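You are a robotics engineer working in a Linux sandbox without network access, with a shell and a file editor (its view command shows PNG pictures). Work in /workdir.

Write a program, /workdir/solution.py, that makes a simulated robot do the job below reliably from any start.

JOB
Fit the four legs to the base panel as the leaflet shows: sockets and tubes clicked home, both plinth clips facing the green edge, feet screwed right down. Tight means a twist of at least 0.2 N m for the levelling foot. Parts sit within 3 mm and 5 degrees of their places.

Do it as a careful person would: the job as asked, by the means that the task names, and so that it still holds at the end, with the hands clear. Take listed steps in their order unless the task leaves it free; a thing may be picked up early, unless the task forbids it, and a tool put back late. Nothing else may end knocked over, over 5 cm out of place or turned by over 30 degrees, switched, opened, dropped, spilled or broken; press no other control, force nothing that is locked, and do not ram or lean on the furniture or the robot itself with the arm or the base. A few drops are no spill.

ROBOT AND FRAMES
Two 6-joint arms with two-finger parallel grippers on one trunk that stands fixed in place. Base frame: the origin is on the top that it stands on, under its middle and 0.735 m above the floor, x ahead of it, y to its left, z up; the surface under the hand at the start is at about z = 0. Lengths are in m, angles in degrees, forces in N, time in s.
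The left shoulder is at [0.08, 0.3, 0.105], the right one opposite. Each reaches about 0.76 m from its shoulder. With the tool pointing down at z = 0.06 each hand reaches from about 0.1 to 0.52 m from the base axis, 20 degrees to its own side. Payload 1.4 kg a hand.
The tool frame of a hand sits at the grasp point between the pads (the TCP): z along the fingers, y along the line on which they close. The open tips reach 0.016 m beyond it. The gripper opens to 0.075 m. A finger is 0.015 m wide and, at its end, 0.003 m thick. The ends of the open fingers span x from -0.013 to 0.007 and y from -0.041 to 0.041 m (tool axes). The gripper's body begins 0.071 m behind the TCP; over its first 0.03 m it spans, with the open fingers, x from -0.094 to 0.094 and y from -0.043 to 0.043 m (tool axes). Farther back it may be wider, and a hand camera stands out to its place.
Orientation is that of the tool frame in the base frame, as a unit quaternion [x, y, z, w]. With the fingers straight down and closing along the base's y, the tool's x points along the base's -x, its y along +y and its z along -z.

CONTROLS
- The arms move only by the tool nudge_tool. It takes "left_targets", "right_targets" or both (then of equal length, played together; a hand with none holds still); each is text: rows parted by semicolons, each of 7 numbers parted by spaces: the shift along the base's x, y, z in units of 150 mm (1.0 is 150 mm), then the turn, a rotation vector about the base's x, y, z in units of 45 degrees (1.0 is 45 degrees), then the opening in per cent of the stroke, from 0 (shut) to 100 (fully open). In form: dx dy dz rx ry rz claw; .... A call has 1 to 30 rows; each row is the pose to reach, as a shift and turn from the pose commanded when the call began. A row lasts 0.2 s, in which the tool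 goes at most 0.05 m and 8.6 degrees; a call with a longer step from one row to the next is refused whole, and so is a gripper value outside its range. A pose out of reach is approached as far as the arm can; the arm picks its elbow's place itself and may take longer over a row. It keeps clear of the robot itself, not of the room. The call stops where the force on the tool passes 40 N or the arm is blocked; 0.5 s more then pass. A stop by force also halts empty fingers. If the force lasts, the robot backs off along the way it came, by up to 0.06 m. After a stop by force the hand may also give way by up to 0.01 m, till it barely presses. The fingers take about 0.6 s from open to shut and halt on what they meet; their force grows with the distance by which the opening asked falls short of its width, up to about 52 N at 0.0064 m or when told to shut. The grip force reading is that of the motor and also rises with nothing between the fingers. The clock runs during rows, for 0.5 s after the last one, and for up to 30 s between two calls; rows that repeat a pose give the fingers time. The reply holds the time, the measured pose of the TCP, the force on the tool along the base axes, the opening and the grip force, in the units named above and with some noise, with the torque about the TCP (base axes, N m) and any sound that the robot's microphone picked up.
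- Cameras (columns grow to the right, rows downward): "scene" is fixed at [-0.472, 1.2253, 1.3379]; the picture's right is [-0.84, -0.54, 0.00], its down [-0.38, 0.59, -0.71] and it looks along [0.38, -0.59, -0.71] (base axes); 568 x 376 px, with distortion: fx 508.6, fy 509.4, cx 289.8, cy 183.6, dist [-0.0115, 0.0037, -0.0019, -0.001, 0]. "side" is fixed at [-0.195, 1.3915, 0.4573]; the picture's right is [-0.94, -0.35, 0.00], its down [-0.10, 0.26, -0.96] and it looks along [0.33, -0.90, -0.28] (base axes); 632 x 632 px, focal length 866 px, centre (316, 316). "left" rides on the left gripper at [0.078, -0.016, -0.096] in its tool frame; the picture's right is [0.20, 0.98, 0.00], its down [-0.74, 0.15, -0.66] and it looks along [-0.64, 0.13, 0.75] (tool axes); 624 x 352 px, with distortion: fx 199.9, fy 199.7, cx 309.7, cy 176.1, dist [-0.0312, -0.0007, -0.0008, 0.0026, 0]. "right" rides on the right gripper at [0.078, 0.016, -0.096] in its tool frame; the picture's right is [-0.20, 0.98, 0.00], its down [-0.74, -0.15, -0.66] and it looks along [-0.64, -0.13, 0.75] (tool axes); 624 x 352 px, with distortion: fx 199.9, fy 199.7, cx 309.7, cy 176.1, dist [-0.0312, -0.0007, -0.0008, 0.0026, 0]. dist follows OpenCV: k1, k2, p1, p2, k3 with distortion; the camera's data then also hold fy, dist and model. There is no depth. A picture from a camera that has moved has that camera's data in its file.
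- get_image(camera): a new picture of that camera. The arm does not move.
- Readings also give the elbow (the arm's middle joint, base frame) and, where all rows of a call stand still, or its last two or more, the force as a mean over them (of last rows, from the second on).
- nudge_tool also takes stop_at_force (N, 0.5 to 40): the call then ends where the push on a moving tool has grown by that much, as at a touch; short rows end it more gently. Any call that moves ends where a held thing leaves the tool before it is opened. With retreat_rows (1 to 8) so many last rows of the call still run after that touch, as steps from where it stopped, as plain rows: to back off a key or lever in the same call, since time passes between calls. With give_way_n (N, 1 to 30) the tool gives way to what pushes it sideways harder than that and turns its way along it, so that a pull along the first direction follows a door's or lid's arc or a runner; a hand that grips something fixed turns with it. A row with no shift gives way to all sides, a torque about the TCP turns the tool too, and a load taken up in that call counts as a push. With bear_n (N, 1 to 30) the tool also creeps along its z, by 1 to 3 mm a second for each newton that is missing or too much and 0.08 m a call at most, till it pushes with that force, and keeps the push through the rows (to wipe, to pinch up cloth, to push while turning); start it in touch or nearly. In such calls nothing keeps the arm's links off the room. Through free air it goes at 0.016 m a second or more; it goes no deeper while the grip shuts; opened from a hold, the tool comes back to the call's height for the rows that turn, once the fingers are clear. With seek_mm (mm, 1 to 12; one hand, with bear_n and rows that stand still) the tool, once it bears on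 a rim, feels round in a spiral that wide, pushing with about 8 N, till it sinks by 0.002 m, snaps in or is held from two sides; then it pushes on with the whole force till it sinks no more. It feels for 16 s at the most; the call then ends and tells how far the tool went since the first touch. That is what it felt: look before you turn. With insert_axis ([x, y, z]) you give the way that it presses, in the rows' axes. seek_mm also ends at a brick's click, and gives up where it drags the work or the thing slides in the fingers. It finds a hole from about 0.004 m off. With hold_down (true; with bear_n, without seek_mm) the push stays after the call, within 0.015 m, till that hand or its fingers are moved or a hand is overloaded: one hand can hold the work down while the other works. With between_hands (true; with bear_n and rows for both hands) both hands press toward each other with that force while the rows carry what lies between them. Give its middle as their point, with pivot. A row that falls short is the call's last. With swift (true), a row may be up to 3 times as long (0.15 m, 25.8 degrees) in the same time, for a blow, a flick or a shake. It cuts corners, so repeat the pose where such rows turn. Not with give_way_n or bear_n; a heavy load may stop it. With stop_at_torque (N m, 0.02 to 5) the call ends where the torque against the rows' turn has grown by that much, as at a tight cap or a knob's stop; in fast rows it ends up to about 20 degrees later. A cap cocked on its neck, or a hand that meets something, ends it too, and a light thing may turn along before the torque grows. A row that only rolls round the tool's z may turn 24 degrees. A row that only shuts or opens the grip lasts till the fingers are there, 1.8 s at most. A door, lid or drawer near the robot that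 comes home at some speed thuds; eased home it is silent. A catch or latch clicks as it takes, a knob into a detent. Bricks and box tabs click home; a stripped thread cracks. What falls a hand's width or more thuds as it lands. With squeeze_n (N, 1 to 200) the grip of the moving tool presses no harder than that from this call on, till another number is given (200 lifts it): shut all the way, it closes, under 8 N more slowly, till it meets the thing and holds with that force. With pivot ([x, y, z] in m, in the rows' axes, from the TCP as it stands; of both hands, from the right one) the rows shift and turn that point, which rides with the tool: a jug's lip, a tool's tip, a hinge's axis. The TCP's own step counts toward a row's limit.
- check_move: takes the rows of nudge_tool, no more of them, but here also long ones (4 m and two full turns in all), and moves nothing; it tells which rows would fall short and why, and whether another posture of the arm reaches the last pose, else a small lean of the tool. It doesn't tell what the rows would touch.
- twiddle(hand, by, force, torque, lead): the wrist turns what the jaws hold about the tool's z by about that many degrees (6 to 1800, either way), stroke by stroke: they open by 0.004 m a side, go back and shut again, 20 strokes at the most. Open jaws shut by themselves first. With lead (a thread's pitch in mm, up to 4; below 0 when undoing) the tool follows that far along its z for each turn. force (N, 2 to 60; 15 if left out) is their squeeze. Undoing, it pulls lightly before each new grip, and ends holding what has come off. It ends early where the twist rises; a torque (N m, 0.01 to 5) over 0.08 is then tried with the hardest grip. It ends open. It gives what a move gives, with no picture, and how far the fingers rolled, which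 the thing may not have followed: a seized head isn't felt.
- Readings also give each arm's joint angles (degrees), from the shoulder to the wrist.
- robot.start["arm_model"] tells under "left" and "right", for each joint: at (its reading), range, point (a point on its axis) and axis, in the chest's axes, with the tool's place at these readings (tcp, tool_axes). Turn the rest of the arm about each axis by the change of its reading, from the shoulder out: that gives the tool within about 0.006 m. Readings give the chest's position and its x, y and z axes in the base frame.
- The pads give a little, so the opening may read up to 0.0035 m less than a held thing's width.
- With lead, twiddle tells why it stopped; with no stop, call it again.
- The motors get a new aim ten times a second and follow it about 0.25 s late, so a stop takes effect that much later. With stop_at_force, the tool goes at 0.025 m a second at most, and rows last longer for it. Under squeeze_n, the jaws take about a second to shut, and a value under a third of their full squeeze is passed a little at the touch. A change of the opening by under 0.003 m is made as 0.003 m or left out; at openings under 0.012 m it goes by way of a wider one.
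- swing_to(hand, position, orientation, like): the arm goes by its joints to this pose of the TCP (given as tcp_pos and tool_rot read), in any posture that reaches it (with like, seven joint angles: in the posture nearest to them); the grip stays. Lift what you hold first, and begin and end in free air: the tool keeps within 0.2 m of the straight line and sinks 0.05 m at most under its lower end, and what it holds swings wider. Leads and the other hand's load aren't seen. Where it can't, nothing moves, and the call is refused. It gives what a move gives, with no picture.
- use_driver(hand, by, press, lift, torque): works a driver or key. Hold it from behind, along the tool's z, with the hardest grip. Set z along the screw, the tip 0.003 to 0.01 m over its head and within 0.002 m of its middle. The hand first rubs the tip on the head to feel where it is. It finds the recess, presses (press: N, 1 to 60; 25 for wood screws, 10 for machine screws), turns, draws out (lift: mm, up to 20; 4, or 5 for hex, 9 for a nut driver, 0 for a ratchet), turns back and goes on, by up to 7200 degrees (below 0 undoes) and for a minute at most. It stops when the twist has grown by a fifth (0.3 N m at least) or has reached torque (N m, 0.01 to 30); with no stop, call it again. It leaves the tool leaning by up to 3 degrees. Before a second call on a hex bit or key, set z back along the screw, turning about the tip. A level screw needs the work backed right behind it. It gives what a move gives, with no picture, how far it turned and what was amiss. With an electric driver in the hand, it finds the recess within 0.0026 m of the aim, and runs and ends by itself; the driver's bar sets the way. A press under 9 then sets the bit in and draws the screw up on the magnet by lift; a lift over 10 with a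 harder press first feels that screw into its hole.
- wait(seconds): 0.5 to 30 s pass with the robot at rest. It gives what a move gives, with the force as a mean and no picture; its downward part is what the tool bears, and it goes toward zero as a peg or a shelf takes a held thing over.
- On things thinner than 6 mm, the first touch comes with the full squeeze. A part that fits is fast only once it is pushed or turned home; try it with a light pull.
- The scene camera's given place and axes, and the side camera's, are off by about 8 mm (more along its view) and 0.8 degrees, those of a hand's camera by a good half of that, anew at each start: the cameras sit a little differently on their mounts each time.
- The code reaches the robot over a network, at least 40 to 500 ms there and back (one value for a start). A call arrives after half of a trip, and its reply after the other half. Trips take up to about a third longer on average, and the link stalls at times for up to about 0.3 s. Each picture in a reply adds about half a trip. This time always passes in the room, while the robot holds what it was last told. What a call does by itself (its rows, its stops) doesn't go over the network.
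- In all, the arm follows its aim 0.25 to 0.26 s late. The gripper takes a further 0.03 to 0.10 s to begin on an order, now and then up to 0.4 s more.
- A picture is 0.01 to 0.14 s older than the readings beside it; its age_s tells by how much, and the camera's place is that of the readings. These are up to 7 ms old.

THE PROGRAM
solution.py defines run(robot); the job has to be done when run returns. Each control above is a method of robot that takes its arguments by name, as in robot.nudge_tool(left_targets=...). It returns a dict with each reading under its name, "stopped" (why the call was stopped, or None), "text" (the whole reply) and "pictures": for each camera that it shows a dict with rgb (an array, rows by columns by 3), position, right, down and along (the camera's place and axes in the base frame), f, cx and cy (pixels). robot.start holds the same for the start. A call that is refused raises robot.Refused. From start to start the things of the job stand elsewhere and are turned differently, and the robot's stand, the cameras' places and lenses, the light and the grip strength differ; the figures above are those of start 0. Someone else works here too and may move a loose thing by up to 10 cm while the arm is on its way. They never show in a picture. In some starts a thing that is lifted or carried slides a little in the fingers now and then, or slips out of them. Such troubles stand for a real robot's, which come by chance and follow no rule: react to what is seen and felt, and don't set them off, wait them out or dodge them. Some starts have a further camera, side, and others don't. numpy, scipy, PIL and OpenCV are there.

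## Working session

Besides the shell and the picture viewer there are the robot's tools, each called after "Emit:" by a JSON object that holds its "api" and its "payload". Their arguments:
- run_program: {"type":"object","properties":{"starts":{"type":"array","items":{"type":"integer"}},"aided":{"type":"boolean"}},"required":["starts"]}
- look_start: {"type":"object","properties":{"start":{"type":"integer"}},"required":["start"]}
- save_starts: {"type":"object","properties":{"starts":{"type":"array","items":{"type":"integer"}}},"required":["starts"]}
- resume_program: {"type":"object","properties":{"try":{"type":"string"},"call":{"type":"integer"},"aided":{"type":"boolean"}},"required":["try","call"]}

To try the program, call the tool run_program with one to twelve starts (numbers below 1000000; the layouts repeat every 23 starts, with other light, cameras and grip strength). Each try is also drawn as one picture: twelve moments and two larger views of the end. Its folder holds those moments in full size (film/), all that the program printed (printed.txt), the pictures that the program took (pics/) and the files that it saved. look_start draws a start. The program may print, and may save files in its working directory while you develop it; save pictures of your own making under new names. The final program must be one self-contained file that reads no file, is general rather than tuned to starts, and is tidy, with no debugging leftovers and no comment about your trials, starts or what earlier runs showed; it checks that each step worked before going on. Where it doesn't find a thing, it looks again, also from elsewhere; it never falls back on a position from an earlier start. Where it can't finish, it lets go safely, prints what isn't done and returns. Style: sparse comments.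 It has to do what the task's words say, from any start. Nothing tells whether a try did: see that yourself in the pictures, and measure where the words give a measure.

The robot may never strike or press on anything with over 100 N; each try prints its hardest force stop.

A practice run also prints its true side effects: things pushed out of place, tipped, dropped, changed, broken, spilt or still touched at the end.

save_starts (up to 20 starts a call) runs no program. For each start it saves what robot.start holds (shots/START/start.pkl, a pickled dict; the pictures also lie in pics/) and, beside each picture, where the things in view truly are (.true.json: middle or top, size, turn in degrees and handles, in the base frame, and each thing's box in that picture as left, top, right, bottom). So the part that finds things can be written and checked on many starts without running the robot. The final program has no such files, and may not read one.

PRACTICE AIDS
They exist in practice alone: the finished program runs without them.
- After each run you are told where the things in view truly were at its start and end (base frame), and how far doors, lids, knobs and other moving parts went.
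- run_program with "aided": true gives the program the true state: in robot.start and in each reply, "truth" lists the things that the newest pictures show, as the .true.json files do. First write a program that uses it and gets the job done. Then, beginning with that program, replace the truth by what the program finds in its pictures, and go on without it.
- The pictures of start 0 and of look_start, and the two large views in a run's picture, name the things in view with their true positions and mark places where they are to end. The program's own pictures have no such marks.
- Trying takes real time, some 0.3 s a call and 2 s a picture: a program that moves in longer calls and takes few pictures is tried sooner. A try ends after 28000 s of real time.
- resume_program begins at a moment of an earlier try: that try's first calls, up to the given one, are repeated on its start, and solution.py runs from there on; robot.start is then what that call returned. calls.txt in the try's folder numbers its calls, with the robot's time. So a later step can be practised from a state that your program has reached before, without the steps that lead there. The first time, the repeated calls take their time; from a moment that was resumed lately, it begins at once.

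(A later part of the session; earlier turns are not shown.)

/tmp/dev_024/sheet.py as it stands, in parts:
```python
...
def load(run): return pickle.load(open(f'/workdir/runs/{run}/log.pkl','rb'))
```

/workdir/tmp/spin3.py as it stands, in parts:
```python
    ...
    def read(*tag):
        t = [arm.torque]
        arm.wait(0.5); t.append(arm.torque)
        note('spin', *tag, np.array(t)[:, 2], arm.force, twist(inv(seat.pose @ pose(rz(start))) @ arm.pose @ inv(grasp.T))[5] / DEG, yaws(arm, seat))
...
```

```bash
cd /workdir/dev; cat kin.py vis.py debug.py
```

```text
import re

import cv2
import numpy as np
from scipy.optimize import linear_sum_assignment
from scipy.spatial.transform import Rotation as Rot

DEG = np.pi / 180
EX, EY, EZ = np.eye(3)


# Geometry

def spin(axis, a):
    R = np.zeros(np.shape(a) + (3, 3))
    i, j = (axis + 1) % 3, (axis + 2) % 3
    R[..., axis, axis] = 1
    R[..., i, i] = R[..., j, j] = np.cos(a)
    R[..., j, i], R[..., i, j] = np.sin(a), -np.sin(a)
    return R


def rx(a):
    return spin(0, a)


def ry(a):
    return spin(1, a)


def rz(a):
    return spin(2, a)


def pose(R, p=(0, 0, 0)):
    T = np.zeros(np.broadcast_shapes(np.shape(R)[:-2], np.shape(p)[:-1]) + (4, 4))
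    T[..., :3, :3], T[..., :3, 3], T[..., 3, 3] = R, p, 1
    return T


def shift(p):
    return pose(np.eye(3), p)


def inv(T):
    return np.linalg.inv(T)


def apply(T, P):
    if T.ndim == 2:
        return P @ T[:3, :3].T + T[:3, 3]
    return P @ np.swapaxes(T[..., :3, :3], -1, -2) + T[..., None, :3, 3]


def unit(v):
    return v / np.maximum(np.linalg.norm(v, axis=-1, keepdims=True), 1e-12)


def nudge(d):
    """The pose for a small shift d[:3] and turn d[3:]."""
    return pose(cv2.Rodrigues(np.array(d[3:], float))[0], d[:3])


def twist(T):
    return np.r_[T[:3, 3], Rot.from_matrix(T[:3, :3]).as_rotvec()]


def adjoint(T):
    x, y, z = T[:3, 3]
    A = np.zeros((6, 6))
    A[:3, :3] = A[3:, 3:] = T[:3, :3]
    A[:3, 3:] = np.array([[0, -z, y], [z, 0, -x], [-y, x, 0]]) @ T[:3, :3]
    return A


def ring(n):
    a = (np.arange(n) + 0.5) * 2 * np.pi / n
    return np.stack([np.cos(a), np.sin(a), np.zeros(n)], 1)


def wrap(a):
    return (a + np.pi) % (2 * np.pi) - np.pi


# Arm kinematics: yaw, shoulder, elbow, wrist pitch, wrist side, roll

UPPER, FORE, FORE_SET, WRIST = 0.264, 0.25224, 13.76 * DEG, 0.074
TCP_IN_WRIST = np.array([0.044, 0.0, 0.1663])
SIGN = {'left': -1.0, 'right': 1.0}
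LOW = np.array([-145, -88, 24, -88, -88, -118]) * DEG
HIGH = np.array([145, 118, 175, 88, 88, 118]) * DEG


def arm_base(hand):
    return np.array([0.06, -0.3 * SIGN[hand], 0.105])


def chain(hand, q):
    """Tool pose, and a point and the axis of each joint."""
    q0, q1, q2, q3, q4, q5 = np.moveaxis(q, -1, 0)
    R1 = rz(q0)
    s = arm_base(hand) + 0.02 * R1[..., 0]
    e = s + UPPER * (R1 @ ry(q1))[..., 2]
    w = e + FORE * (R1 @ ry(q1 + q2 - FORE_SET))[..., 2]
    R4 = R1 @ ry(q1 + q2 + q3)
    c = w + WRIST * R4[..., 2]
    R = R4 @ rx(q4) @ rz(q5)
    y = R1[..., 1]
    return (pose(R, c + R @ TCP_IN_WRIST), np.stack([0 * s + arm_base(hand), s, e, w, c, c], -2),
            np.stack([R1[..., 2], y, y, y, R4[..., 0], R[..., 2]], -2))


def fk(hand, q):
    return chain(hand, q)[0]


def ik(hand, T):
    """Joint angles for tool poses; NaN where out of reach."""
    R = T[..., :3, :3]
    c = T[..., :3, 3] - R @ TCP_IN_WRIST - arm_base(hand)
    q0 = np.arctan2(c[..., 1], c[..., 0])
    M = rz(-q0) @ R
    pitch = np.arctan2(M[..., 0, 2], M[..., 2, 2]) % (2 * np.pi)
    r = np.hypot(c[..., 0], c[..., 1]) - 0.02 - WRIST * np.sin(pitch)
    z = c[..., 2] - WRIST * np.cos(pitch)
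    k = (r * r + z * z - UPPER ** 2 - FORE ** 2) / (2 * UPPER * FORE)
    bend = np.arccos(np.where(np.abs(k) <= 1, k, np.nan))
    q1 = np.arctan2(r, z) - np.arctan2(FORE * np.sin(bend), UPPER + FORE * np.cos(bend))
    q2 = bend + FORE_SET
    return np.stack([q0, q1, q2, pitch - q1 - q2, -np.arcsin(np.clip(M[..., 1, 2], -1, 1)), np.arctan2(M[..., 1, 0], M[..., 1, 1])], -1)


def margin(q):
    return np.nan_to_num(np.minimum(q - LOW, HIGH - q).min(-1), nan=-1.0)


def point_jacobian(hand, q, p):
    """How the point p of the hand shifts, and how the hand turns, with each joint."""
    _, at, axes = chain(hand, q)
    return np.r_[np.cross(axes, p - at).T, axes.T]


def read_joints(hand, a):
    s = SIGN[hand]
    return np.array([s * a[0], a[1], a[3], a[4], s * (a[5] - 90), s * a[6]]) * DEG


def tool_rot(azimuth, tilt):
    """Fingers down, leaning by tilt so that they point toward azimuth; the camera is behind them."""
    return rz(azimuth) @ ry(np.pi - tilt)


def weight_torque(T, at, axes):
    spots = [(1.2, at[..., 1:3, :].mean(-2), 2), (0.9, at[..., 2:4, :].mean(-2), 3), (0.45, at[..., 3:5, :].mean(-2), 4),
             (0.35, at[..., 4, :], 5), (0.6, (T @ [-0.035, 0, -0.11, 1])[..., :3], 6)]
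    torque = np.zeros(at.shape[:-1])
    for mass, p, n in spots:
        arm = p[..., None, :] - at
        torque[..., :n] += 9.81 * mass * (axes[..., 1] * arm[..., 0] - axes[..., 0] * arm[..., 1])[..., :n]
    return torque


def camera_mount(hand):
    s = SIGN[hand]
    along, right = unit(np.array([-0.6423, -0.133 * s, 0.7549])), np.array([-0.2028 * s, 0.9792, 0])
    right = unit(right - along * (along @ right))
    return pose(np.array([right, np.cross(along, right), along]).T, [0.0788, 0.0156 * s, -0.0961])


FINGER = [(0.016, -0.010, 0.005, 0.003), (0.008, -0.016, 0.006, 0.0045), (0.0, -0.023, 0.006, 0.006), (-0.012, -0.032, 0.006, 0.009),
          (-0.024, -0.043, 0.007, 0.015), (-0.036, -0.055, 0.007, 0.02), (-0.046, -0.09, 0.007, 0.024), (-0.06, -0.094, 0.007, 0.028)]


def finger_points(opening, side):
    """Points on one finger; FINGER lists slices as (z, x from, x to, thickness)."""
    return np.array([[x, side * (opening / 2 + y), z] for z, x0, x1, thick in FINGER
                     for x in np.linspace(x0, x1, 2 + int((x1 - x0) / 0.02)) for y in (0, thick)])


def rail_points(opening):
    w = max(0.045, opening / 2 + 0.028)
    return np.array([[x, y, z] for x in (-0.094, -0.06, -0.025, 0.008) for y in np.linspace(-w, w, 5) for z in (-0.056, -0.08)])


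def hand_balls(hand, opening):
    """Balls (x, y, z, radius) in the tool frame that stand for the hand."""
    s = SIGN[hand]
    skin = np.vstack([finger_points(opening, -1), finger_points(opening, 1), rail_points(opening)])
    return np.vstack([np.c_[skin, np.zeros(len(skin))], [[-0.044, 0, z, 0.031] for z in (-0.1, -0.13, -0.16)],
                      [[-0.078, 0, -0.092, 0.024], [0.084, 0.018 * s, -0.107, 0.02], [0.05, 0.012 * s, -0.11, 0.008], [0.02, 0.008 * s, -0.113, 0.008]]])


# Shapes and pictures

class Shape:
    """A union of upright cylinders (r, z0, z1) and boxes (low, high)."""
    bias, contrast, bore, dark = 0.15, 0.15, 0.0, True

    def __init__(self, cylinders=(), boxes=()):
        self.cylinders, self.boxes = cylinders, [np.array(b, float) for b in boxes]

    def depth(self, eye, D, grow=0.0):
        """Where the rays eye + t D enter the shape; inf if they miss it."""
        best = np.full(len(D), np.inf)
        D = np.where(np.abs(D) < 1e-9, 1e-9, D)
        a, b = D[:, 0] ** 2 + D[:, 1] ** 2, D[:, 0] * eye[0] + D[:, 1] * eye[1]
        for r, z0, z1 in self.cylinders:
            disc = b * b - a * (eye[0] ** 2 + eye[1] ** 2 - (r + grow) ** 2)
            root = np.sqrt(np.maximum(disc, 0))
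            ta, tb = (z0 - grow - eye[2]) / D[:, 2], (z1 + grow - eye[2]) / D[:, 2]
            near, far = np.maximum((-b - root) / a, np.minimum(ta, tb)), np.minimum((root - b) / a, np.maximum(ta, tb))
            if self.bore:
                root = np.sqrt(np.maximum(b * b - a * (eye[0] ** 2 + eye[1] ** 2 - (self.bore - grow) ** 2), 0))
                near = np.where(np.abs(a * near + b) < root, (root - b) / a, near)
            best = np.where((disc > 0) & (near < far) & (far > 0), np.minimum(best, near), best)
        for lo, hi in self.boxes:
            ta, tb = (lo - grow - eye) / D, (hi + grow - eye) / D
            near, far = np.minimum(ta, tb).max(1), np.maximum(ta, tb).min(1)
            best = np.where((near < far) & (far > 0), np.minimum(best, near), best)
        return best

    def distance(self, P):
        """Signed distance of points to the shape."""
        r = np.hypot(P[..., 0], P[..., 1])
        sides = [np.stack([r - radius, np.maximum(z0 - P[..., 2], P[..., 2] - z1)], -1) for radius, z0, z1 in self.cylinders]
        sides += [np.maximum(lo - P, P - hi) for lo, hi in self.boxes]
        return np.min([np.linalg.norm(np.maximum(d, 0), axis=-1) + np.minimum(d.max(-1), 0) for d in sides], 0)

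    def edges(self, eye, step):
        """Outline points, their tangents and the direction to the brighter side, which is zero where it may be either."""
        P, T, N = [], [], []
        d = np.hypot(eye[0], eye[1])
        for r, z0, z1 in self.cylinders:
            c = ring(int(np.clip(2 * np.pi * r / step, 10, 90)))
            facing = c @ eye > r
            for z, up in ((z0, -1), (z1, 1)):
                k = c[facing != (up * (eye[2] - z) > 0)]
                P.append(r * k + z * EZ), T.append(np.cross(EZ, k)), N.append(k + up * EZ)
            if d > r:
                n = max(1, int((z1 - z0) / step))
                zs = z0 + (z1 - z0) * (np.arange(n) + 0.5) / n
                for s in (-1, 1):
                    k = rz(np.arctan2(eye[1], eye[0]) + s * np.arccos(r / d))[:, 0]
                    P.append(r * k + zs[:, None] * EZ), T.append(np.tile(EZ, (n, 1))), N.append(np.tile(k, (n, 1)))
        P, T, N = np.vstack(P), np.vstack(T), np.vstack(N)
        side = unit(np.cross(T, P - eye))
        side *= np.sign((side * N).sum(1))[:, None]
        free = np.isinf(self.depth(eye, P + 0.0002 * side - eye)) & np.isinf(self.depth(eye, P + 0.6 * step * side - eye))
        return P[free], T[free], side[free]


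def stroke(a, b, n, bright):
    a, b = np.array(a, float), np.array(b, float)
    s = (np.arange(n)[:, None] + 0.5) / n
    return a + (b - a) * s, np.tile(unit(b - a), (n, 1)), np.tile(bright, (n, 1))


class Shot:
    def __init__(self, pic):
        self.rgb = pic['rgb']
        self.f, self.c = np.array([pic['f'], pic.get('fy', pic['f'])]), np.array([pic['cx'], pic['cy']])
        self.dist = np.array(pic.get('dist', np.zeros(5)), float)
        self.gray = self.rgb.astype(np.float32).mean(2)
        self.gray /= np.percentile(self.gray, 80)
        self.h, self.w = self.gray.shape
        self.hidden = np.zeros((self.h, self.w), np.uint8)
        self.slopes = {}

    def project(self, Q):
        xy = Q[..., :2] / np.maximum(Q[..., 2:], 1e-3)
        x, y = xy[..., 0], xy[..., 1]
        k1, k2, p1, p2, k3 = self.dist
        r2 = np.minimum(x * x + y * y, 5.0)
        k = 1 + r2 * (k1 + r2 * (k2 + r2 * k3))
        return np.stack([x * k + 2 * p1 * x * y + p2 * (r2 + 2 * x * x), y * k + p1 * (r2 + 2 * y * y) + 2 * p2 * x * y], -1) * self.f + self.c

    def rays(self, uv):
        uv = np.asarray(uv, float).reshape(-1, 2)
        Q = np.c_[(uv - self.c) / self.f, np.ones(len(uv))]
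        for _ in range(8):
            Q[:, :2] += (uv - self.project(Q)) / self.f
        return Q

    def sees(self, Q, border=3):
        uv = self.project(Q)
        ok = (Q[:, 2] > 0.02) & (uv >= border).all(1) & (uv[:, 0] < self.w - 1 - border) & (uv[:, 1] < self.h - 1 - border)
        i = np.where(ok[:, None], uv + 0.5, 0).astype(int)
        return ok & (self.hidden[i[:, 1], i[:, 0]] == 0)

    def hide(self, Q, pixels):
        """Mask the convex hull of points in the camera's frame."""
        hull = [cv2.convexHull(self.project(Q[Q[:, 2] > 0.01]).astype(np.int32))]
        cv2.fillPoly(self.hidden, hull, 1)
        cv2.polylines(self.hidden, hull, True, 1, 2 * pixels)

    def slope(self, sigma):
        """Gradient of the root of the brightness, about 1 across an edge of full contrast."""
        if sigma not in self.slopes:
            g = cv2.GaussianBlur(np.sqrt(self.gray), (0, 0), sigma)
            gy, gx = np.gradient(g)
            self.slopes[sigma] = np.dstack([gx, gy]) * np.float32(2.5 * np.hypot(sigma, 0.8)) * (self.hidden == 0)[..., None]
        return self.slopes[sigma]


class Edges:
    """Edge points in the camera's frame, with how a small motion of them in that frame shows in the picture."""

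    def __init__(self, shot, Q, T, N):
        self.shot, self.Q = shot, Q
        self.uv = shot.project(Q)
        A = np.stack([(shot.project(Q + 1e-6 * e) - self.uv) / 1e-6 for e in np.eye(3)], 2)
        t = unit(np.einsum('nij,nj->ni', A, T))
        n = np.stack([-t[:, 1], t[:, 0]], 1)
        self.n, self.either = np.where(np.einsum('ni,nij,nj->n', n, A, N)[:, None] < 0, -n, n), ~N.any(1)
        self.flow = np.concatenate([A, np.cross(Q[:, None, :], A)], 2)
        self.J = np.einsum('ni,nij->nj', self.n, self.flow)

    def group(self, L, most, contrast):
        few = slice(None, None, 1 + len(self.Q) // most)
        return self.shot, self.uv[few], self.n[few] / contrast, self.either[few], self.flow[few] @ L

    def find(self, reach, least=0.02):
        """Offset along the normal to the best rise in brightness, and its height."""
        s = np.arange(-reach - 1.5, reach + 1.6, 0.5)
        t = np.stack([-self.n[:, 1], self.n[:, 0]], 1)
        line = self.uv[:, None, :] + s[None, :, None] * self.n[:, None, :]
        v = sum(cv2.remap(self.shot.gray, (line + k * t[:, None, :]).astype(np.float32), None, cv2.INTER_LINEAR, borderMode=cv2.BORDER_REPLICATE) for k in (-0.8, 0, 0.8)) / 3
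        g = v[:, 4:] + v[:, 3:-1] - v[:, 1:-3] - v[:, :-4]
        s, g = s[2:-2], np.where(self.either[:, None], np.abs(g), g)
        peak = (g[:, 1:-1] >= g[:, 2:]) & (g[:, 1:-1] > g[:, :-2])
        k = (np.sqrt(np.maximum(g[:, 1:-1], 0)) * peak * np.exp(-0.5 * (s[1:-1] / reach) ** 2)).argmax(1) + 1
        i = np.arange(len(k))
        a, b, c = g[i, k - 1], g[i, k], g[i, k + 1]
        off = s[k] + 0.25 * np.clip((a - c) / np.minimum(a - 2 * b + c, -1e-9), -1, 1)
        return off, np.where(peak[i, k - 1] & (b > 2 * least), b / 2, 0)


def outline(shot, shape, X, others=(), pixels=2.5):
    """Edges of the shape at pose X in the camera's frame that the others leave clear."""
    eye = inv(X)[:3, 3]
    P, T, N = shape.edges(eye, pixels * np.linalg.norm(eye) / shot.f[0])
    Q = apply(X, P)
    ok = shot.sees(Q)
    for other, Y in others:
        if ok.any():
            Z = inv(Y)
            depth = other.depth(Z[:3, 3], Q[ok] @ Z[:3, :3].T, 2.0 * np.linalg.norm(Z[:3, 3]) / shot.f[0])
            ok[ok] = np.isinf(depth) if other.dark == shape.dark else depth > 1
    return Edges(shot, Q[ok], T[ok] @ X[:3, :3].T, N[ok] @ X[:3, :3].T)


def search(groups, rng, count=1500):
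    """The standard-normal x for which edges lie best on the pictures'; a group is (shot, uv, normals, either, shift per x)."""
    k = groups[0][-1].shape[2]
    reach = np.mean([np.sqrt((flow ** 2).sum((1, 2)).mean()) for *_, flow in groups])
    total = sum(len(group[1]) for group in groups)
    mean, root = np.zeros(k), np.eye(k)
    for sigma in [s for s in (5, 3.5, 2.5, 1.7, 1.2, 1.2) if s < max(reach / 2, 1.3)]:
        x = (mean + rng.standard_normal((count, k)) @ root.T).astype(np.float32)
        x[0] = mean
        score = -0.002 * (x * x).sum(1)
        for shot, uv, n, either, flow in groups:
            p = uv.astype(np.float32) + (x @ flow.reshape(-1, k).T.astype(np.float32)).reshape(count, -1, 2)
            g = cv2.remap(shot.slope(sigma), p, None, cv2.INTER_LINEAR) * n.astype(np.float32)
            g = np.tanh(g[..., 0] + g[..., 1])
            score += np.where(either, 1.3 * np.abs(g) - 0.3, g).sum(1) / total
        top = x[np.argsort(-score)[:max(8, count // 40)]]
        mean = top[:4].mean(0)
        root = 1.2 * np.linalg.cholesky((top - mean).T @ (top - mean) / len(top) + 1e-4 * np.eye(k))
    return mean, score.max()

import pickle, traceback
np.set_printoptions(linewidth=250, suppress=True, precision=3)
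MM = np.array([1e3, 1e3, 1e3, 57.3, 57.3, 57.3])
DBG = dict(time=0.0, calls=0, pic=0, truth=[])
TRUE_NAME = {'socket': 'leg socket', 'tube': 'leg tube', 'foot': 'levelling foot', 'clip': 'plinth clip'}


def fmt(a):
    if isinstance(a, (float, np.floating)):
        return '%.4g' % a
    if isinstance(a, np.ndarray):
        big = np.nanmax(np.abs(np.where(np.isfinite(a), a, 0)), initial=0) > 1.0001
        return str(np.round(a, 1 if big else 3).tolist()).replace(',', '').replace('1000.0', '-').replace('inf', '-')
    return str(a)


def note(tag, *args):
    if tag == 'fits':
        shot, fits = args
        im = cv2.resize(shot.rgb, None, fx=1.5, fy=1.5, interpolation=cv2.INTER_CUBIC)
        edge = cv2.morphologyEx(cv2.resize(shot.hidden, im.shape[1::-1], interpolation=cv2.INTER_NEAREST), cv2.MORPH_GRADIENT, np.ones((2, 2))) > 0
        im[edge] = (70, 70, 160)
        for f in fits.values():
            if f.count:
                for u, g in zip(f.edges.uv, f.good):
                    cv2.circle(im, tuple(np.round(((u + 0.5) * 1.5 - 0.5) * 16).astype(int).tolist()), 10, ((0, 255, 0) if f.sound else (255, 255, 0)) if g else (255, 0, 0), -1, cv2.LINE_AA, 4)
        DBG['pic'] += 1
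        cv2.imwrite('v%03d.jpg' % DBG['pic'], im[:, :, ::-1], [cv2.IMWRITE_JPEG_QUALITY, 88])
        args = ['v%03d' % DBG['pic']] + ['%s%d/%.2f/%.1f%s' % (t.kind[0], f.count, f.quality, f.surprise, '' if f.sound else '!') for t, f in fits.items() if f.count]
    if tag == 'checkpoint':
        with open('state%04d.pkl' % DBG['calls'], 'wb') as f:
            f.write(freeze(args[0]))
        args = []
    if tag == 'truth':
        arm, part = args
        near = [t for t in DBG['truth'] if t['name'] == TRUE_NAME[part.kind]]
        near.sort(key=lambda t: np.linalg.norm(np.array(t['centre']) - part.pose[:3, 3]))
        args = [part.pose[:3, 3]] + [(t['centre'], t['yaw'], t['tilt']) for t in near[:1]]
    with open('notes.txt', 'a') as f:
        f.write('%.0f #%d %s %s\n' % (DBG['time'], DBG['calls'], tag, ' '.join(fmt(a) for a in args)))


def freeze(job):
    import io, pickle, zlib
    named = {id(v): k for k, v in globals().items() if isinstance(v, type) and v.__module__ == Cell.__module__}
    named[id(type(job))] = 'JOB'
    named.update({id(v): 'SHAPES[%r]' % k for k, v in SHAPES.items()})

    class P(pickle.Pickler):
        def persistent_id(self, o):
            return 'ROBOT' if o is job.arms[0].robot else named.get(id(o))

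        def reducer_override(self, o):
            if isinstance(o, Shot):
                return object.__new__, (Shot,), {k: v for k, v in vars(o).items() if k not in ('rgb', 'gray', 'slopes')}
            return (object.__new__, (type(o),), vars(o)) if id(type(o)) in named else NotImplemented
    out = io.BytesIO()
    P(out).dump((job, dict(DBG)))
    return zlib.compress(out.getvalue())


def thaw(blob, robot):
    import io, pickle, zlib

    class U(pickle.Unpickler):
        def persistent_load(self, name):
            return robot if name == 'ROBOT' else eval(name)
    job, dbg = U(io.BytesIO(zlib.decompress(blob))).load()
    DBG.update(dbg)
    return job


class Tap:
    def __init__(self, robot):
        self.robot, self.start = robot, robot.start
        self.Refused = robot.Refused

    def __getattr__(self, name):
        def call(**kw):
            r = getattr(self.robot, name)(**kw)
            DBG['calls'] += 1
            with open('replies.pkl', 'ab') as f:
                pickle.dump((DBG['calls'], name, kw, {k: ({c: {a: b for a, b in p.items() if a != 'rgb'} for c, p in v.items()} if k == 'pictures' else v) for k, v in r.items() if k != 'truth' or name == 'get_image'}), f)
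            DBG['time'] = r.get('time', DBG['time'])
            DBG['truth'] = r.get('truth') or DBG['truth']
            odd = [t for t in r['text'].split('\n') if not t.startswith(('left', 'right', 'time', 'chest', 'truth', 'stops so')) and name != 'get_image']
            if odd:
                note('said', odd)
            return r
        return call


_run, JOB = run, Job


def run(robot):
    try:
        if 'STATE' in globals():
            import base64
            tap = Tap(robot)
            job = thaw(base64.b64decode(STATE), tap)
            globals()['Job'] = lambda robot: job
            _run(tap)
        else:
            _run(Tap(robot))
    except Exception:
        note('crash', traceback.format_exc())
        print(traceback.format_exc()[-400:])
    note('end')
```

```bash
cd /workdir/dev; cat off.py v.py; echo; cat t13.py; grep -n -E "TROUBLE|found|gone|checkpoint" ../runs/024_start53/notes.txt | cut -c1-200 | tail -n 60
```

```text
import sys,json,glob,time,pickle
for f in 'kin vis shapes world find arm room cell plan job'.split(): exec(compile(open('/workdir/dev/%s.py'%f).read(),'/workdir/dev/%s.py'%f,'exec'))
np.set_printoptions(linewidth=220,suppress=True,precision=2)
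def note(*a): pass
KIND={'leg socket':'socket','leg tube':'tube','levelling foot':'foot','plinth clip':'clip'}
PANEL={**{s:(.365,.065) for s in (3,7,9,13,17,18,22)},14:(.365,-.035),2:(.315,.115)}
def things(s):
    T=[]
    for f in sorted(glob.glob(f'/workdir/shots/{s}/pics/*.true.json')):
        for t in json.load(open(f))['things']:
            if t['name'] in KIND and not any(u['name']==t['name'] and u['centre']==t['centre'] for u in T): T.append(t)
    return T
class R: start=pickle.load(open('/workdir/shots/0/start.pkl','rb'))
def scene(s,seed=0):
    job=Job(R);rng=np.random.default_rng(seed);job.floor=0
    job.panel=Thing('panel',shift([*PANEL.get(s,(.365,.165)),.018]));job.belief.join(job.panel,spread(.001,.001,.1,.1))
    for t in things(s):
        k=KIND[t['name']];c=np.array(t['centre']);yaw=t['yaw']*DEG
        if k=='socket': yaw=rng.uniform(0,6.3) if seed or s not in (0,8,10) else {0:-167,8:160,10:177}[s]*DEG
        Rm=rz(yaw)@ry(t['tilt']*DEG)
        if k=='clip': Rm=rz(yaw-np.pi/2);c=c-0.007*Rm[:,0]
        job.add(k,pose(Rm,c))
    for a in job.arms: a.q=mirrored(a,PARKED)
    return job
def state(run,n):
    src=open('/workdir/dev/debug.py').read()
    exec(src.split('def note')[0]+'def freeze'+src.split('def freeze')[1].split('class Tap')[0]+'\nJOB=Job\nnp.set_printoptions(precision=3)',globals())
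    a,b=run.split('_')
    return thaw(open('/workdir/runs/%03d_start%s/state%04d.pkl'%(int(a),b,n),'rb').read(),R)
import sys,cv2,numpy as np
from sheet import sheet
# v.py run:n[,n..] ... [c=cols] [s=scale] [crop]
cols,scale,crop,g=2,0.75,False,0.75
ims,labs=[],[]
for a in sys.argv[1:]:
    if a.startswith('c='): cols=int(a[2:])
    elif a.startswith('s='): scale=float(a[2:])
    elif a=='crop': crop=True
    else:
        r,ns=a.split(':');a,b=r.split('_');r='%03d_start%s'%(int(a),b)
        for n in ns.split(','):
            im=cv2.imread('/workdir/runs/%s/v%03d.jpg'%(r,int(n)))[:,:,::-1];ims.append(im);labs.append('%s:%s'%(b,n))
if crop: ims=[im[40:460,240:700] for im in ims]
sheet(ims,cols,scale=scale,labels=labs,gamma=g)

from off import *
exec(open('debug.py').read().split('def note')[0]); exec('def freeze'+open('debug.py').read().split('def freeze')[1])
kind=sys.argv[1]
for s in (map(int,sys.argv[3].split(',')) if len(sys.argv)>3 else range(23)):
    job=scene(s,int(sys.argv[2]) if len(sys.argv)>2 else 0);out=''
    job.litter=cv2.distanceTransform((np.abs(job.on_panel(GRID)).max(0)>.155).astype(np.uint8),cv2.DIST_L2,5)*CELL
    order=list(COUNT)
    job.parts=[p for p in job.parts if order.index(p.kind)>=order.index(kind)]
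    holes=list(HOLES[kind])
    seats=[Seat(job.panel,kind,h) for h in holes]
    for k in order[:order.index(kind)]:
        for h in ([0,1] if k=='clip' else range(4)):
            p=job.add(k,Seat(job.panel,k,h).pose);p.attach(job.panel)
            if h in holes: seats[holes.index(h)].below.append(p)
    t0=time.time()
    while seats and any(p.kind==kind and p.parent is None for p in job.parts):
        p,a,g,c=job.choose(seats)
        if c>=NEVER: out+=' XXXX %s'%[p.T[:2,3] for p in job.parts if p.kind==kind and p.parent is None];break
        c=pick_costs(job,a,p,g).min();d=seat_costs(job,a,p,g,seats[0]).min()
        out+=' | %s%d %.0f+%s'%(a.hand[0],g.tilt,c,'%.0f'%d if job.rests is None or d<job.rests[1].min() else 'R%.0f'%job.rests[1].min())
        p.T=seats.pop(0).T;p.parent=job.panel
    print(s,out,'%.0fs'%(time.time()-t0))

33:95 #60 found socket 0.9643 [0.245 0.251 0.028] [0.0 0.0 1.0]
34:95 #60 found socket 0.9375 [0.338 -0.147 0.028] [0.0 0.0 1.0]
35:95 #60 found foot 0.9335 [0.516 -0.159 0.021] [0.0 0.0 1.0]
36:95 #60 found tube 0.9267 [0.337 0.46 0.017] [-0.867 0.498 0.0]
37:95 #60 found socket 0.9117 [0.335 0.262 0.028] [0.0 0.0 1.0]
38:95 #60 found socket 0.9105 [0.187 -0.14 0.022] [-0.39 0.247 0.887]
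39:95 #60 found foot 0.8899 [0.426 -0.211 0.021] [0.0 0.0 1.0]
40:95 #60 found tube 0.876 [0.287 -0.344 0.017] [-0.795 0.606 0.0]
41:95 #60 found tube 0.8743 [0.219 0.375 0.054] [0.0 0.0 1.0]
42:95 #60 found tube 0.8575 [0.263 -0.246 0.017] [0.963 -0.269 0.0]
43:95 #60 found foot 0.7781 [0.42 0.249 0.021] [0.0 0.0 1.0]
44:95 #60 found clip 0.7508 [0.529 -0.319 0.009] [0.0 0.0 1.0]
45:95 #60 found clip 0.744 [0.45 0.44 0.009] [0.0 0.0 1.0]
46:95 #60 found foot 0.7151 [0.137 0.39 0.021] [0.0 0.0 1.0]
62:95 #60 checkpoint 
142:206 #142 checkpoint 
205:289 #206 checkpoint 
248:347 #249 checkpoint 
292:404 #294 checkpoint 
330:466 #335 checkpoint 
347:500 #353 TROUBLE the left arm stopped in row 7 (left hand): the held thing left the tool; the commanded pose is now the measured one
365:541 #383 gone tube [0.336 0.46 0.017] -0.01205
366:541 #383 found tube 0.8724 [0.225 0.394 0.017] [-0.097 0.995 0.0]
478:787 #538 found tube 0.5869 [0.386 0.214 0.017] [-1.0 -0.021 0.0]
554:895 #609 checkpoint 
595:957 #653 checkpoint 
600:969 #658 TROUBLE the tube has moved
607:986 #671 found socket 0.8411 [0.425 0.25 0.022] [-0.295 -0.355 0.887]
608:986 #671 found socket 0.7541 [0.513 0.124 0.04] [-0.347 0.305 0.887]
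620:1006 #686 found socket 0.6885 [0.417 0.251 0.022] [0.041 -0.46 0.887]
621:1006 #686 found tube 0.5722 [0.383 0.211 0.017] [1.0 0.0 0.0]
622:1006 #686 found socket 0.6469 [0.487 0.157 0.04] [0.363 -0.285 0.887]
631:1019 #691 TROUBLE the tube has moved
636:1032 #701 found tube 0.5995 [0.381 0.211 0.017] [1.0 -0.024 0.0]
637:1032 #701 found tube 0.5602 [0.478 0.132 0.035] [-0.936 0.352 0.0]
644:1046 #705 TROUBLE the tube has moved
662:1089 #733 found tube 0.9614 [0.477 -0.038 0.035] [-0.812 0.584 0.0]
663:1089 #733 found tube 0.7703 [0.537 0.141 0.072] [0.0 0.0 1.0]
664:1089 #733 found tube 0.6136 [0.396 0.212 0.017] [1.0 -0.023 0.0]
665:1089 #733 found socket 0.6626 [0.285 0.147 0.04] [-0.462 -0.003 0.887]
674:1098 #737 TROUBLE the tube has moved
692:1136 #765 found tube 0.8208 [0.477 -0.045 0.035] [-0.764 0.646 0.0]
693:1136 #765 found socket 0.7761 [0.28 0.149 0.04] [0.0 0.0 1.0]
694:1136 #765 found socket 0.6886 [0.406 0.242 0.022] [-0.42 -0.193 0.887]
728:1220 #816 found socket 0.7956 [0.519 -0.152 0.022] [0.0 0.0 1.0]
729:1220 #816 found tube 0.5618 [0.393 0.213 0.017] [1.0 -0.022 0.0]
745:1220 #816 TROUBLE no tube can be reached
747:1234 #818 TROUBLE no tube can be reached
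749:1244 #820 TROUBLE no tube can be reached
751:1253 #822 TROUBLE no tube can be reached
753:1263 #824 TROUBLE no tube can be reached
755:1272 #826 TROUBLE no tube can be reached
757:1281 #828 TROUBLE no tube can be reached
759:1290 #830 TROUBLE no tube can be reached
761:1299 #832 TROUBLE no tube can be reached
763:1308 #834 TROUBLE no tube can be reached
765:1317 #836 TROUBLE no tube can be reached
```

```bash
cd /workdir/dev; sed -n 340,745p ../runs/024_start53/notes.txt | grep -v -E "align" | cut -c1-170 | awk 'NR<=60 || /found|TROUBLE|gone|reach|checkpoint/' | head -n 120; ls ../runs/024_start53/pics | head -n 6; ls ../runs/024_start53/pics | wc -l; ls ../runs/024_start53/state*
```

```text
494 #349 gripped 0.0294 [-2.5 -3.2 -0.1 -3.5 -0.2 -2.5]
497 #352 fits v077 f76/0.88/1.6 f32/0.62/0.8 t65/0.86/2.0 c118/0.67/1.1 t120/0.98/3.2
497 #352 in hand 0.0294 [-0.1 -0.1 0.0 4.3 -0.3 7.2] True
497 #352 deliver 3 0.4433
497 #352 travel left [-27.0 22.9 67.8 69.4 -25.1 -46.7] 1
500 #353 said ['stopped in row 7 (left hand): the held thing left the tool; the commanded pose is now the measured one']
500 #353 TROUBLE the left arm stopped in row 7 (left hand): the held thing left the tool; the commanded pose is now the measured one
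504 #357 travel left [22.7 -6.9 94.7 82.0 18.5 -88.5] 1
510 #361 fits v078 p96/1.00/1.6
510 #361 travel left [7.1 22.3 80.3 71.9 30.0 -42.4] 1
515 #365 fits v079 p106/1.00/1.8
515 #365 travel left [36.6 22.7 77.0 61.9 39.3 -68.9] 1
520 #369 fits v080 p47/1.00/1.0
520 #369 fits v081
520 #369 fits v082
520 #369 fits v083
520 #369 travel left [16.3 -22.9 106.4 71.5 17.2 -99.0] 1
527 #373 fits v084 p132/1.00/1.7
527 #373 travel left [50.6 11.4 76.8 74.2 30.0 -62.8] 1
532 #377 fits v085
532 #377 travel left [-1.2 -2.6 113.9 70.6 33.1 -73.2] 1
536 #380 fits v086 p147/1.00/1.6
536 #380 travel left [25.8 7.1 84.4 48.0 9.1 -103.1] 1
541 #383 fits v087 p29/1.00/2.0!
541 #383 gone tube [0.336 0.46 0.017] -0.01205
541 #383 found tube 0.8724 [0.225 0.394 0.017] [-0.097 0.995 0.0]
541 #383 fits v088 t17/1.00/0.2
541 #383 fits v089 t68/0.94/0.4
541 #383 fits v090
541 #383 fits v091 t57/0.96/2.1
541 #383 travel left [18.3 -7.5 103.9 65.2 16.4 -107.4] 1
547 #386 fits v092 p113/1.00/1.7
547 #386 travel left [102.3 -24.9 118.2 78.7 36.2 -50.3] 1
552 #390 fits v093 p17/1.00/2.3!
552 #390 travel left [-8.2 -17.5 116.6 66.2 37.2 -70.0] 1
557 #393 fits v094 p186/0.99/2.6
557 #393 travel left [46.0 39.6 51.2 62.9 30.2 -99.0] 1
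564 #397 fits v095
564 #397 travel left [83.1 7.9 81.9 74.6 32.4 -58.2] 1
570 #401 fits v096
570 #401 travel left [29.7 23.7 69.7 64.5 38.5 -97.7] 1
574 #404 fits v097 p193/0.99/2.1
574 #404 travel left [-22.8 7.8 79.8 75.7 21.3 -79.6] 1
580 #408 fits v098 p195/1.00/1.2
580 #408 travel left [95.0 -15.0 100.0 80.0 0.0 0.0] 1
585 #409 travel right [-23.3 15.3 75.5 79.3 -22.0 85.8] 1
591 #413 fits v099
591 #413 travel right [-1.8 -16.6 120.3 71.2 -42.0 58.1] 1
596 #417 fits v100 p145/1.00/1.3
596 #417 travel right [-61.5 19.0 86.8 79.4 -41.9 44.0] 1
600 #420 fits v101
600 #420 travel right [4.5 22.9 74.5 50.3 -3.5 107.3] 1
606 #424 fits v102 p37/1.00/2.7
606 #424 travel right [-38.8 -14.0 119.0 81.4 -34.7 30.7] 1
612 #428 fits v103
612 #428 travel right [0.1 40.6 58.3 55.2 33.7 -102.9] 2
622 #432 fits v104
622 #432 fits v105
622 #432 fits v106
622 #432 fits v107
622 #432 reach right tube [0.263 -0.247 0.017] tilt 115
787 #538 found tube 0.5869 [0.386 0.214 0.017] [-1.0 -0.021 0.0]
787 #538 reach left tube [0.226 0.394 0.017] tilt 60
864 #587 reach left tube [0.459 0.147 0.078] tilt 15
895 #609 checkpoint 
895 #609 reach left tube [0.367 0.059 0.035] tilt -55
957 #653 checkpoint 
957 #653 reach left tube [0.387 0.21 0.017] tilt -45
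969 #658 TROUBLE the tube has moved
986 #671 found socket 0.8411 [0.425 0.25 0.022] [-0.295 -0.355 0.887]
986 #671 found socket 0.7541 [0.513 0.124 0.04] [-0.347 0.305 0.887]
1006 #686 found socket 0.6885 [0.417 0.251 0.022] [0.041 -0.46 0.887]
1006 #686 found tube 0.5722 [0.383 0.211 0.017] [1.0 0.0 0.0]
1006 #686 found socket 0.6469 [0.487 0.157 0.04] [0.363 -0.285 0.887]
1006 #686 reach left tube [0.383 0.211 0.017] tilt 115
1019 #691 TROUBLE the tube has moved
1032 #701 found tube 0.5995 [0.381 0.211 0.017] [1.0 -0.024 0.0]
1032 #701 found tube 0.5602 [0.478 0.132 0.035] [-0.936 0.352 0.0]
1032 #701 reach left tube [0.381 0.211 0.017] tilt 115
1046 #705 TROUBLE the tube has moved
1089 #733 found tube 0.9614 [0.477 -0.038 0.035] [-0.812 0.584 0.0]
1089 #733 found tube 0.7703 [0.537 0.141 0.072] [0.0 0.0 1.0]
1089 #733 found tube 0.6136 [0.396 0.212 0.017] [1.0 -0.023 0.0]
1089 #733 found socket 0.6626 [0.285 0.147 0.04] [-0.462 -0.003 0.887]
1089 #733 reach left tube [0.537 0.141 0.072] tilt 45
1098 #737 TROUBLE the tube has moved
1136 #765 found tube 0.8208 [0.477 -0.045 0.035] [-0.764 0.646 0.0]
1136 #765 found socket 0.7761 [0.28 0.149 0.04] [0.0 0.0 1.0]
1136 #765 found socket 0.6886 [0.406 0.242 0.022] [-0.42 -0.193 0.887]
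1220 #816 found socket 0.7956 [0.519 -0.152 0.022] [0.0 0.0 1.0]
1220 #816 found tube 0.5618 [0.393 0.213 0.017] [1.0 -0.022 0.0]
1220 #816 TROUBLE no tube can be reached
000_left.json
000_left.png
000_right.json
000_right.png
000_scene.json
000_scene.png
340
../runs/024_start53/state0060.pkl
../runs/024_start53/state0142.pkl
../runs/024_start53/state0206.pkl
../runs/024_start53/state0249.pkl
../runs/024_start53/state0294.pkl
../runs/024_start53/state0335.pkl
../runs/024_start53/state0609.pkl
../runs/024_start53/state0653.pkl
```

```bash
cd /workdir/dev; ls ../runs/024_start53 | grep -v -E "^v[0-9]|state" ; ls ../runs/024_start53/film | head -n 30; ls ../runs/024_start53/pics | tail -n 8; cat ../runs/024_start53/pics/$(ls ../runs/024_start53/pics | grep json | tail -n 1) | head -c 900; cat sheet.py
```

```text
calls.txt
film
film.png
notes.txt
pics
printed.txt
replies.pkl
solution.py
00_0s.png
01_41s.png
02_95s.png
03_141s.png
04_197s.png
05_312s.png
06_436s.png
07_676s.png
08_802s.png
09_937s.png
10_1158s.png
11_1331s.png
864_right.json
864_right.png
867_right.json
867_right.png
870_right.json
870_right.png
875_right.json
875_right.png
{"position": [0.5133, -0.3617, 0.2902], "right": [0.827, -0.5598, 0.0522], "down": [-0.5464, -0.7783, 0.3095], "along": [-0.1326, -0.2844, -0.9494], "f": 199.9, "cx": 309.7, "cy": 176.1, "fy": 199.7, "dist": [-0.0312, -0.0007, -0.0008, 0.0026, 0], "model": "radial", "age_s": 0.037}import pickle,sys,numpy as np,cv2
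def sheet(ims,cols,fn='/workdir/tmp/m.png',scale=1.0,labels=None,gamma=1.0):
    out=[]
    for i,im in enumerate(ims):
        im=np.ascontiguousarray(im[:,:,::-1])
        if gamma!=1: im=(255*(im/255.)**gamma).astype(np.uint8)
        if scale!=1: im=cv2.resize(im,None,fx=scale,fy=scale,interpolation=cv2.INTER_CUBIC if scale>1 else cv2.INTER_AREA)
        cv2.putText(im,str(labels[i] if labels else i),(4,16),0,0.55,(0,255,255),2)
        out.append(im)
    H=max(o.shape[0] for o in out);W=max(o.shape[1] for o in out)
    out=[np.pad(o,((0,H-o.shape[0]),(0,W-o.shape[1]),(0,0))) for o in out]
    while len(out)%cols: out.append(np.zeros_like(out[0]))
    cv2.imwrite(fn,np.vstack([np.hstack(out[i:i+cols]) for i in range(0,len(out),cols)]))
def load(run): return pickle.load(open(f'/workdir/runs/{run}/log.pkl','rb'))
```

View /workdir/runs/024_start53/film.png

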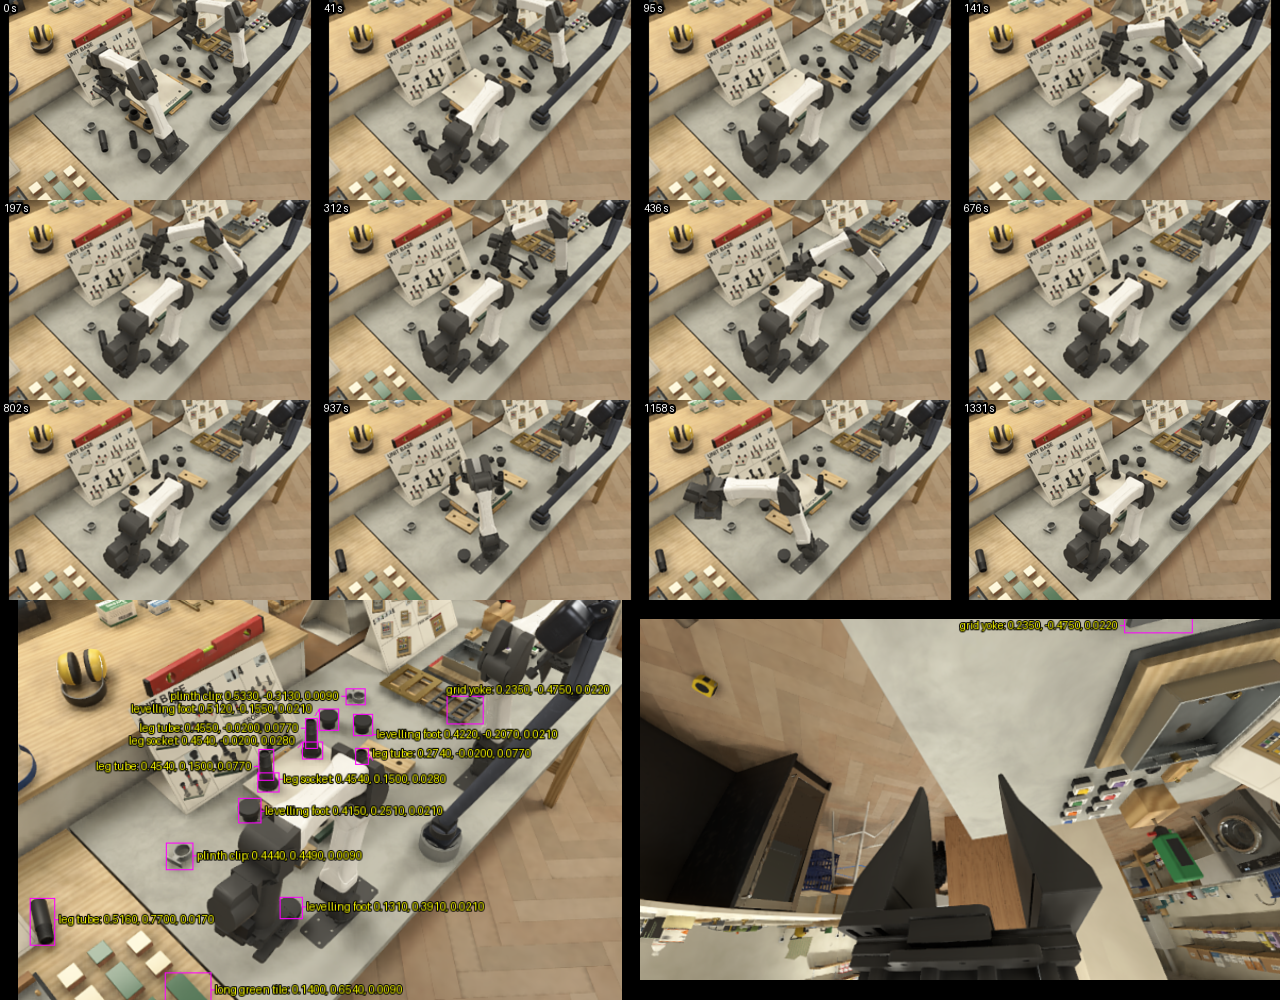

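```bash
cd /workdir/dev; cat > replay.py <<'EOF'
# replay.py run state : re-runs the run's own solution on its recorded replies; dumps what take_stock was given
import sys,pickle,json,os,glob,numpy as np,cv2
run,n=sys.argv[1],int(sys.argv[2]);a,b=run.split('_');D='/workdir/runs/%03d_start%s/'%(int(a),b)
G={'__name__':'sol'};exec(compile(open(D+'solution.py').read(),'sol','exec'),G)
reps=[]
with open(D+'replies.pkl','rb') as f:
    while True:
        try: reps.append(pickle.load(f))
        except EOFError: break
pics=sorted(glob.glob(D+'pics/*.json'))
by={}
for p in pics:
    j=json.load(open(p))
    if 'position' in j: by[(p.rsplit('_',1)[1][:-5],tuple(j['position']),j.get('age_s'))]=p[:-5]+'.png'
class Refused(Exception): pass
class Robot:
    Refused=Refused
    def __init__(s): s.i=n;s.start=pickle.load(open('/workdir/shots/0/start.pkl','rb'))
    def __getattr__(s,name):
        def call(**kw):
            if s.i>=len(reps): raise SystemExit
            c,nm,k,r=reps[s.i];s.i+=1
            assert nm==name,(c,nm,name)
            if name=='get_image':
                for cam,p in r['pictures'].items():
                    p['rgb']=cv2.imread(by[(cam,tuple(p['position']),p.get('age_s'))])[:,:,::-1].copy()
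            return r
        return call
R=Robot()
G['note']=lambda tag,*a: print(R.i,tag,*[G['fmt'](x) for x in a]) if tag in('found','gone','TROUBLE') else None
job=G['thaw'](open(D+'state%04d.pkl'%n,'rb').read(),R) if n else G['Job'](R)
old=G['Cell'].take_stock
def ts(self,views,area,fallen=()):
    pickle.dump(dict(views=[(dict(rgb=s.rgb,f=s.f[0],fy=s.f[1],cx=s.c[0],cy=s.c[1],dist=s.dist),s.hidden,C) for s,C in views],area=area,fallen=fallen,panel=self.panel.T,
      parts=[(p.kind,p.pose,p.parent is not None) for p in self.parts],litter=self.litter,truth=[r for c,nm,k,r in reps[:R.i] if r.get('truth')][-len(views):]),open('/workdir/tmp/stock_%s_%d.pkl'%(run,R.i),'wb'))
    return old(self,views,area,fallen)
G['Cell'].take_stock=ts
G['Job']=lambda r: job
G['_run'](R)
EOF
export OMP_NUM_THREADS=1 OPENBLAS_NUM_THREADS=1; time python3 replay.py 24_53 335 2>&1 | tail -n 40; ls /workdir/tmp/stock_*
```

```text
353 TROUBLE the left arm stopped in row 7 (left hand): the held thing left the tool; the commanded pose is now the measured one
383 gone tube [0.336 0.46 0.017] -0.01205
383 found tube 0.8724 [0.225 0.394 0.017] [-0.097 0.995 0.0]
538 found tube 0.5869 [0.386 0.214 0.017] [-1.0 -0.021 0.0]
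658 TROUBLE the tube has moved
671 found socket 0.8411 [0.425 0.25 0.022] [-0.295 -0.355 0.887]
671 found socket 0.7541 [0.513 0.124 0.04] [-0.347 0.305 0.887]
686 found socket 0.6885 [0.417 0.251 0.022] [0.041 -0.46 0.887]
686 found tube 0.5722 [0.383 0.211 0.017] [1.0 0.0 0.0]
686 found socket 0.6469 [0.487 0.157 0.04] [0.363 -0.285 0.887]
691 TROUBLE the tube has moved
701 found tube 0.5995 [0.381 0.211 0.017] [1.0 -0.024 0.0]
701 found tube 0.5602 [0.478 0.132 0.035] [-0.936 0.352 0.0]
705 TROUBLE the tube has moved
733 found tube 0.9614 [0.477 -0.038 0.035] [-0.812 0.584 0.0]
733 found tube 0.7703 [0.537 0.141 0.072] [0.0 0.0 1.0]
733 found tube 0.6136 [0.396 0.212 0.017] [1.0 -0.023 0.0]
733 found socket 0.6626 [0.285 0.147 0.04] [-0.462 -0.003 0.887]
737 TROUBLE the tube has moved
765 found tube 0.8208 [0.477 -0.045 0.035] [-0.764 0.646 0.0]
765 found socket 0.7761 [0.28 0.149 0.04] [0.0 0.0 1.0]
765 found socket 0.6886 [0.406 0.242 0.022] [-0.42 -0.193 0.887]
816 found socket 0.7956 [0.519 -0.152 0.022] [0.0 0.0 1.0]
816 found tube 0.5618 [0.393 0.213 0.017] [1.0 -0.022 0.0]
816 TROUBLE no tube can be reached
818 TROUBLE no tube can be reached
820 TROUBLE no tube can be reached
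822 TROUBLE no tube can be reached
824 TROUBLE no tube can be reached
826 TROUBLE no tube can be reached
828 TROUBLE no tube can be reached
830 TROUBLE no tube can be reached
832 TROUBLE no tube can be reached
834 TROUBLE no tube can be reached
836 TROUBLE no tube can be reached
Stopped: gave up on the front left tube
Not done: the front left tube, the front right clip, the front left clip, the front right foot, the front left foot, the back right foot, the back left foot
/workdir/tmp/stock_24_53_369.pkl
/workdir/tmp/stock_24_53_383.pkl
/workdir/tmp/stock_24_53_432.pkl
/workdir/tmp/stock_24_53_469.pkl
/workdir/tmp/stock_24_53_484.pkl
/workdir/tmp/stock_24_53_538.pkl
/workdir/tmp/stock_24_53_671.pkl
/workdir/tmp/stock_24_53_686.pkl
/workdir/tmp/stock_24_53_701.pkl
/workdir/tmp/stock_24_53_719.pkl
/workdir/tmp/stock_24_53_733.pkl
/workdir/tmp/stock_24_53_750.pkl
/workdir/tmp/stock_24_53_765.pkl
/workdir/tmp/stock_24_53_816.pkl
real	3m9.569s
user	2m53.939s
sys	0m11.015s
```

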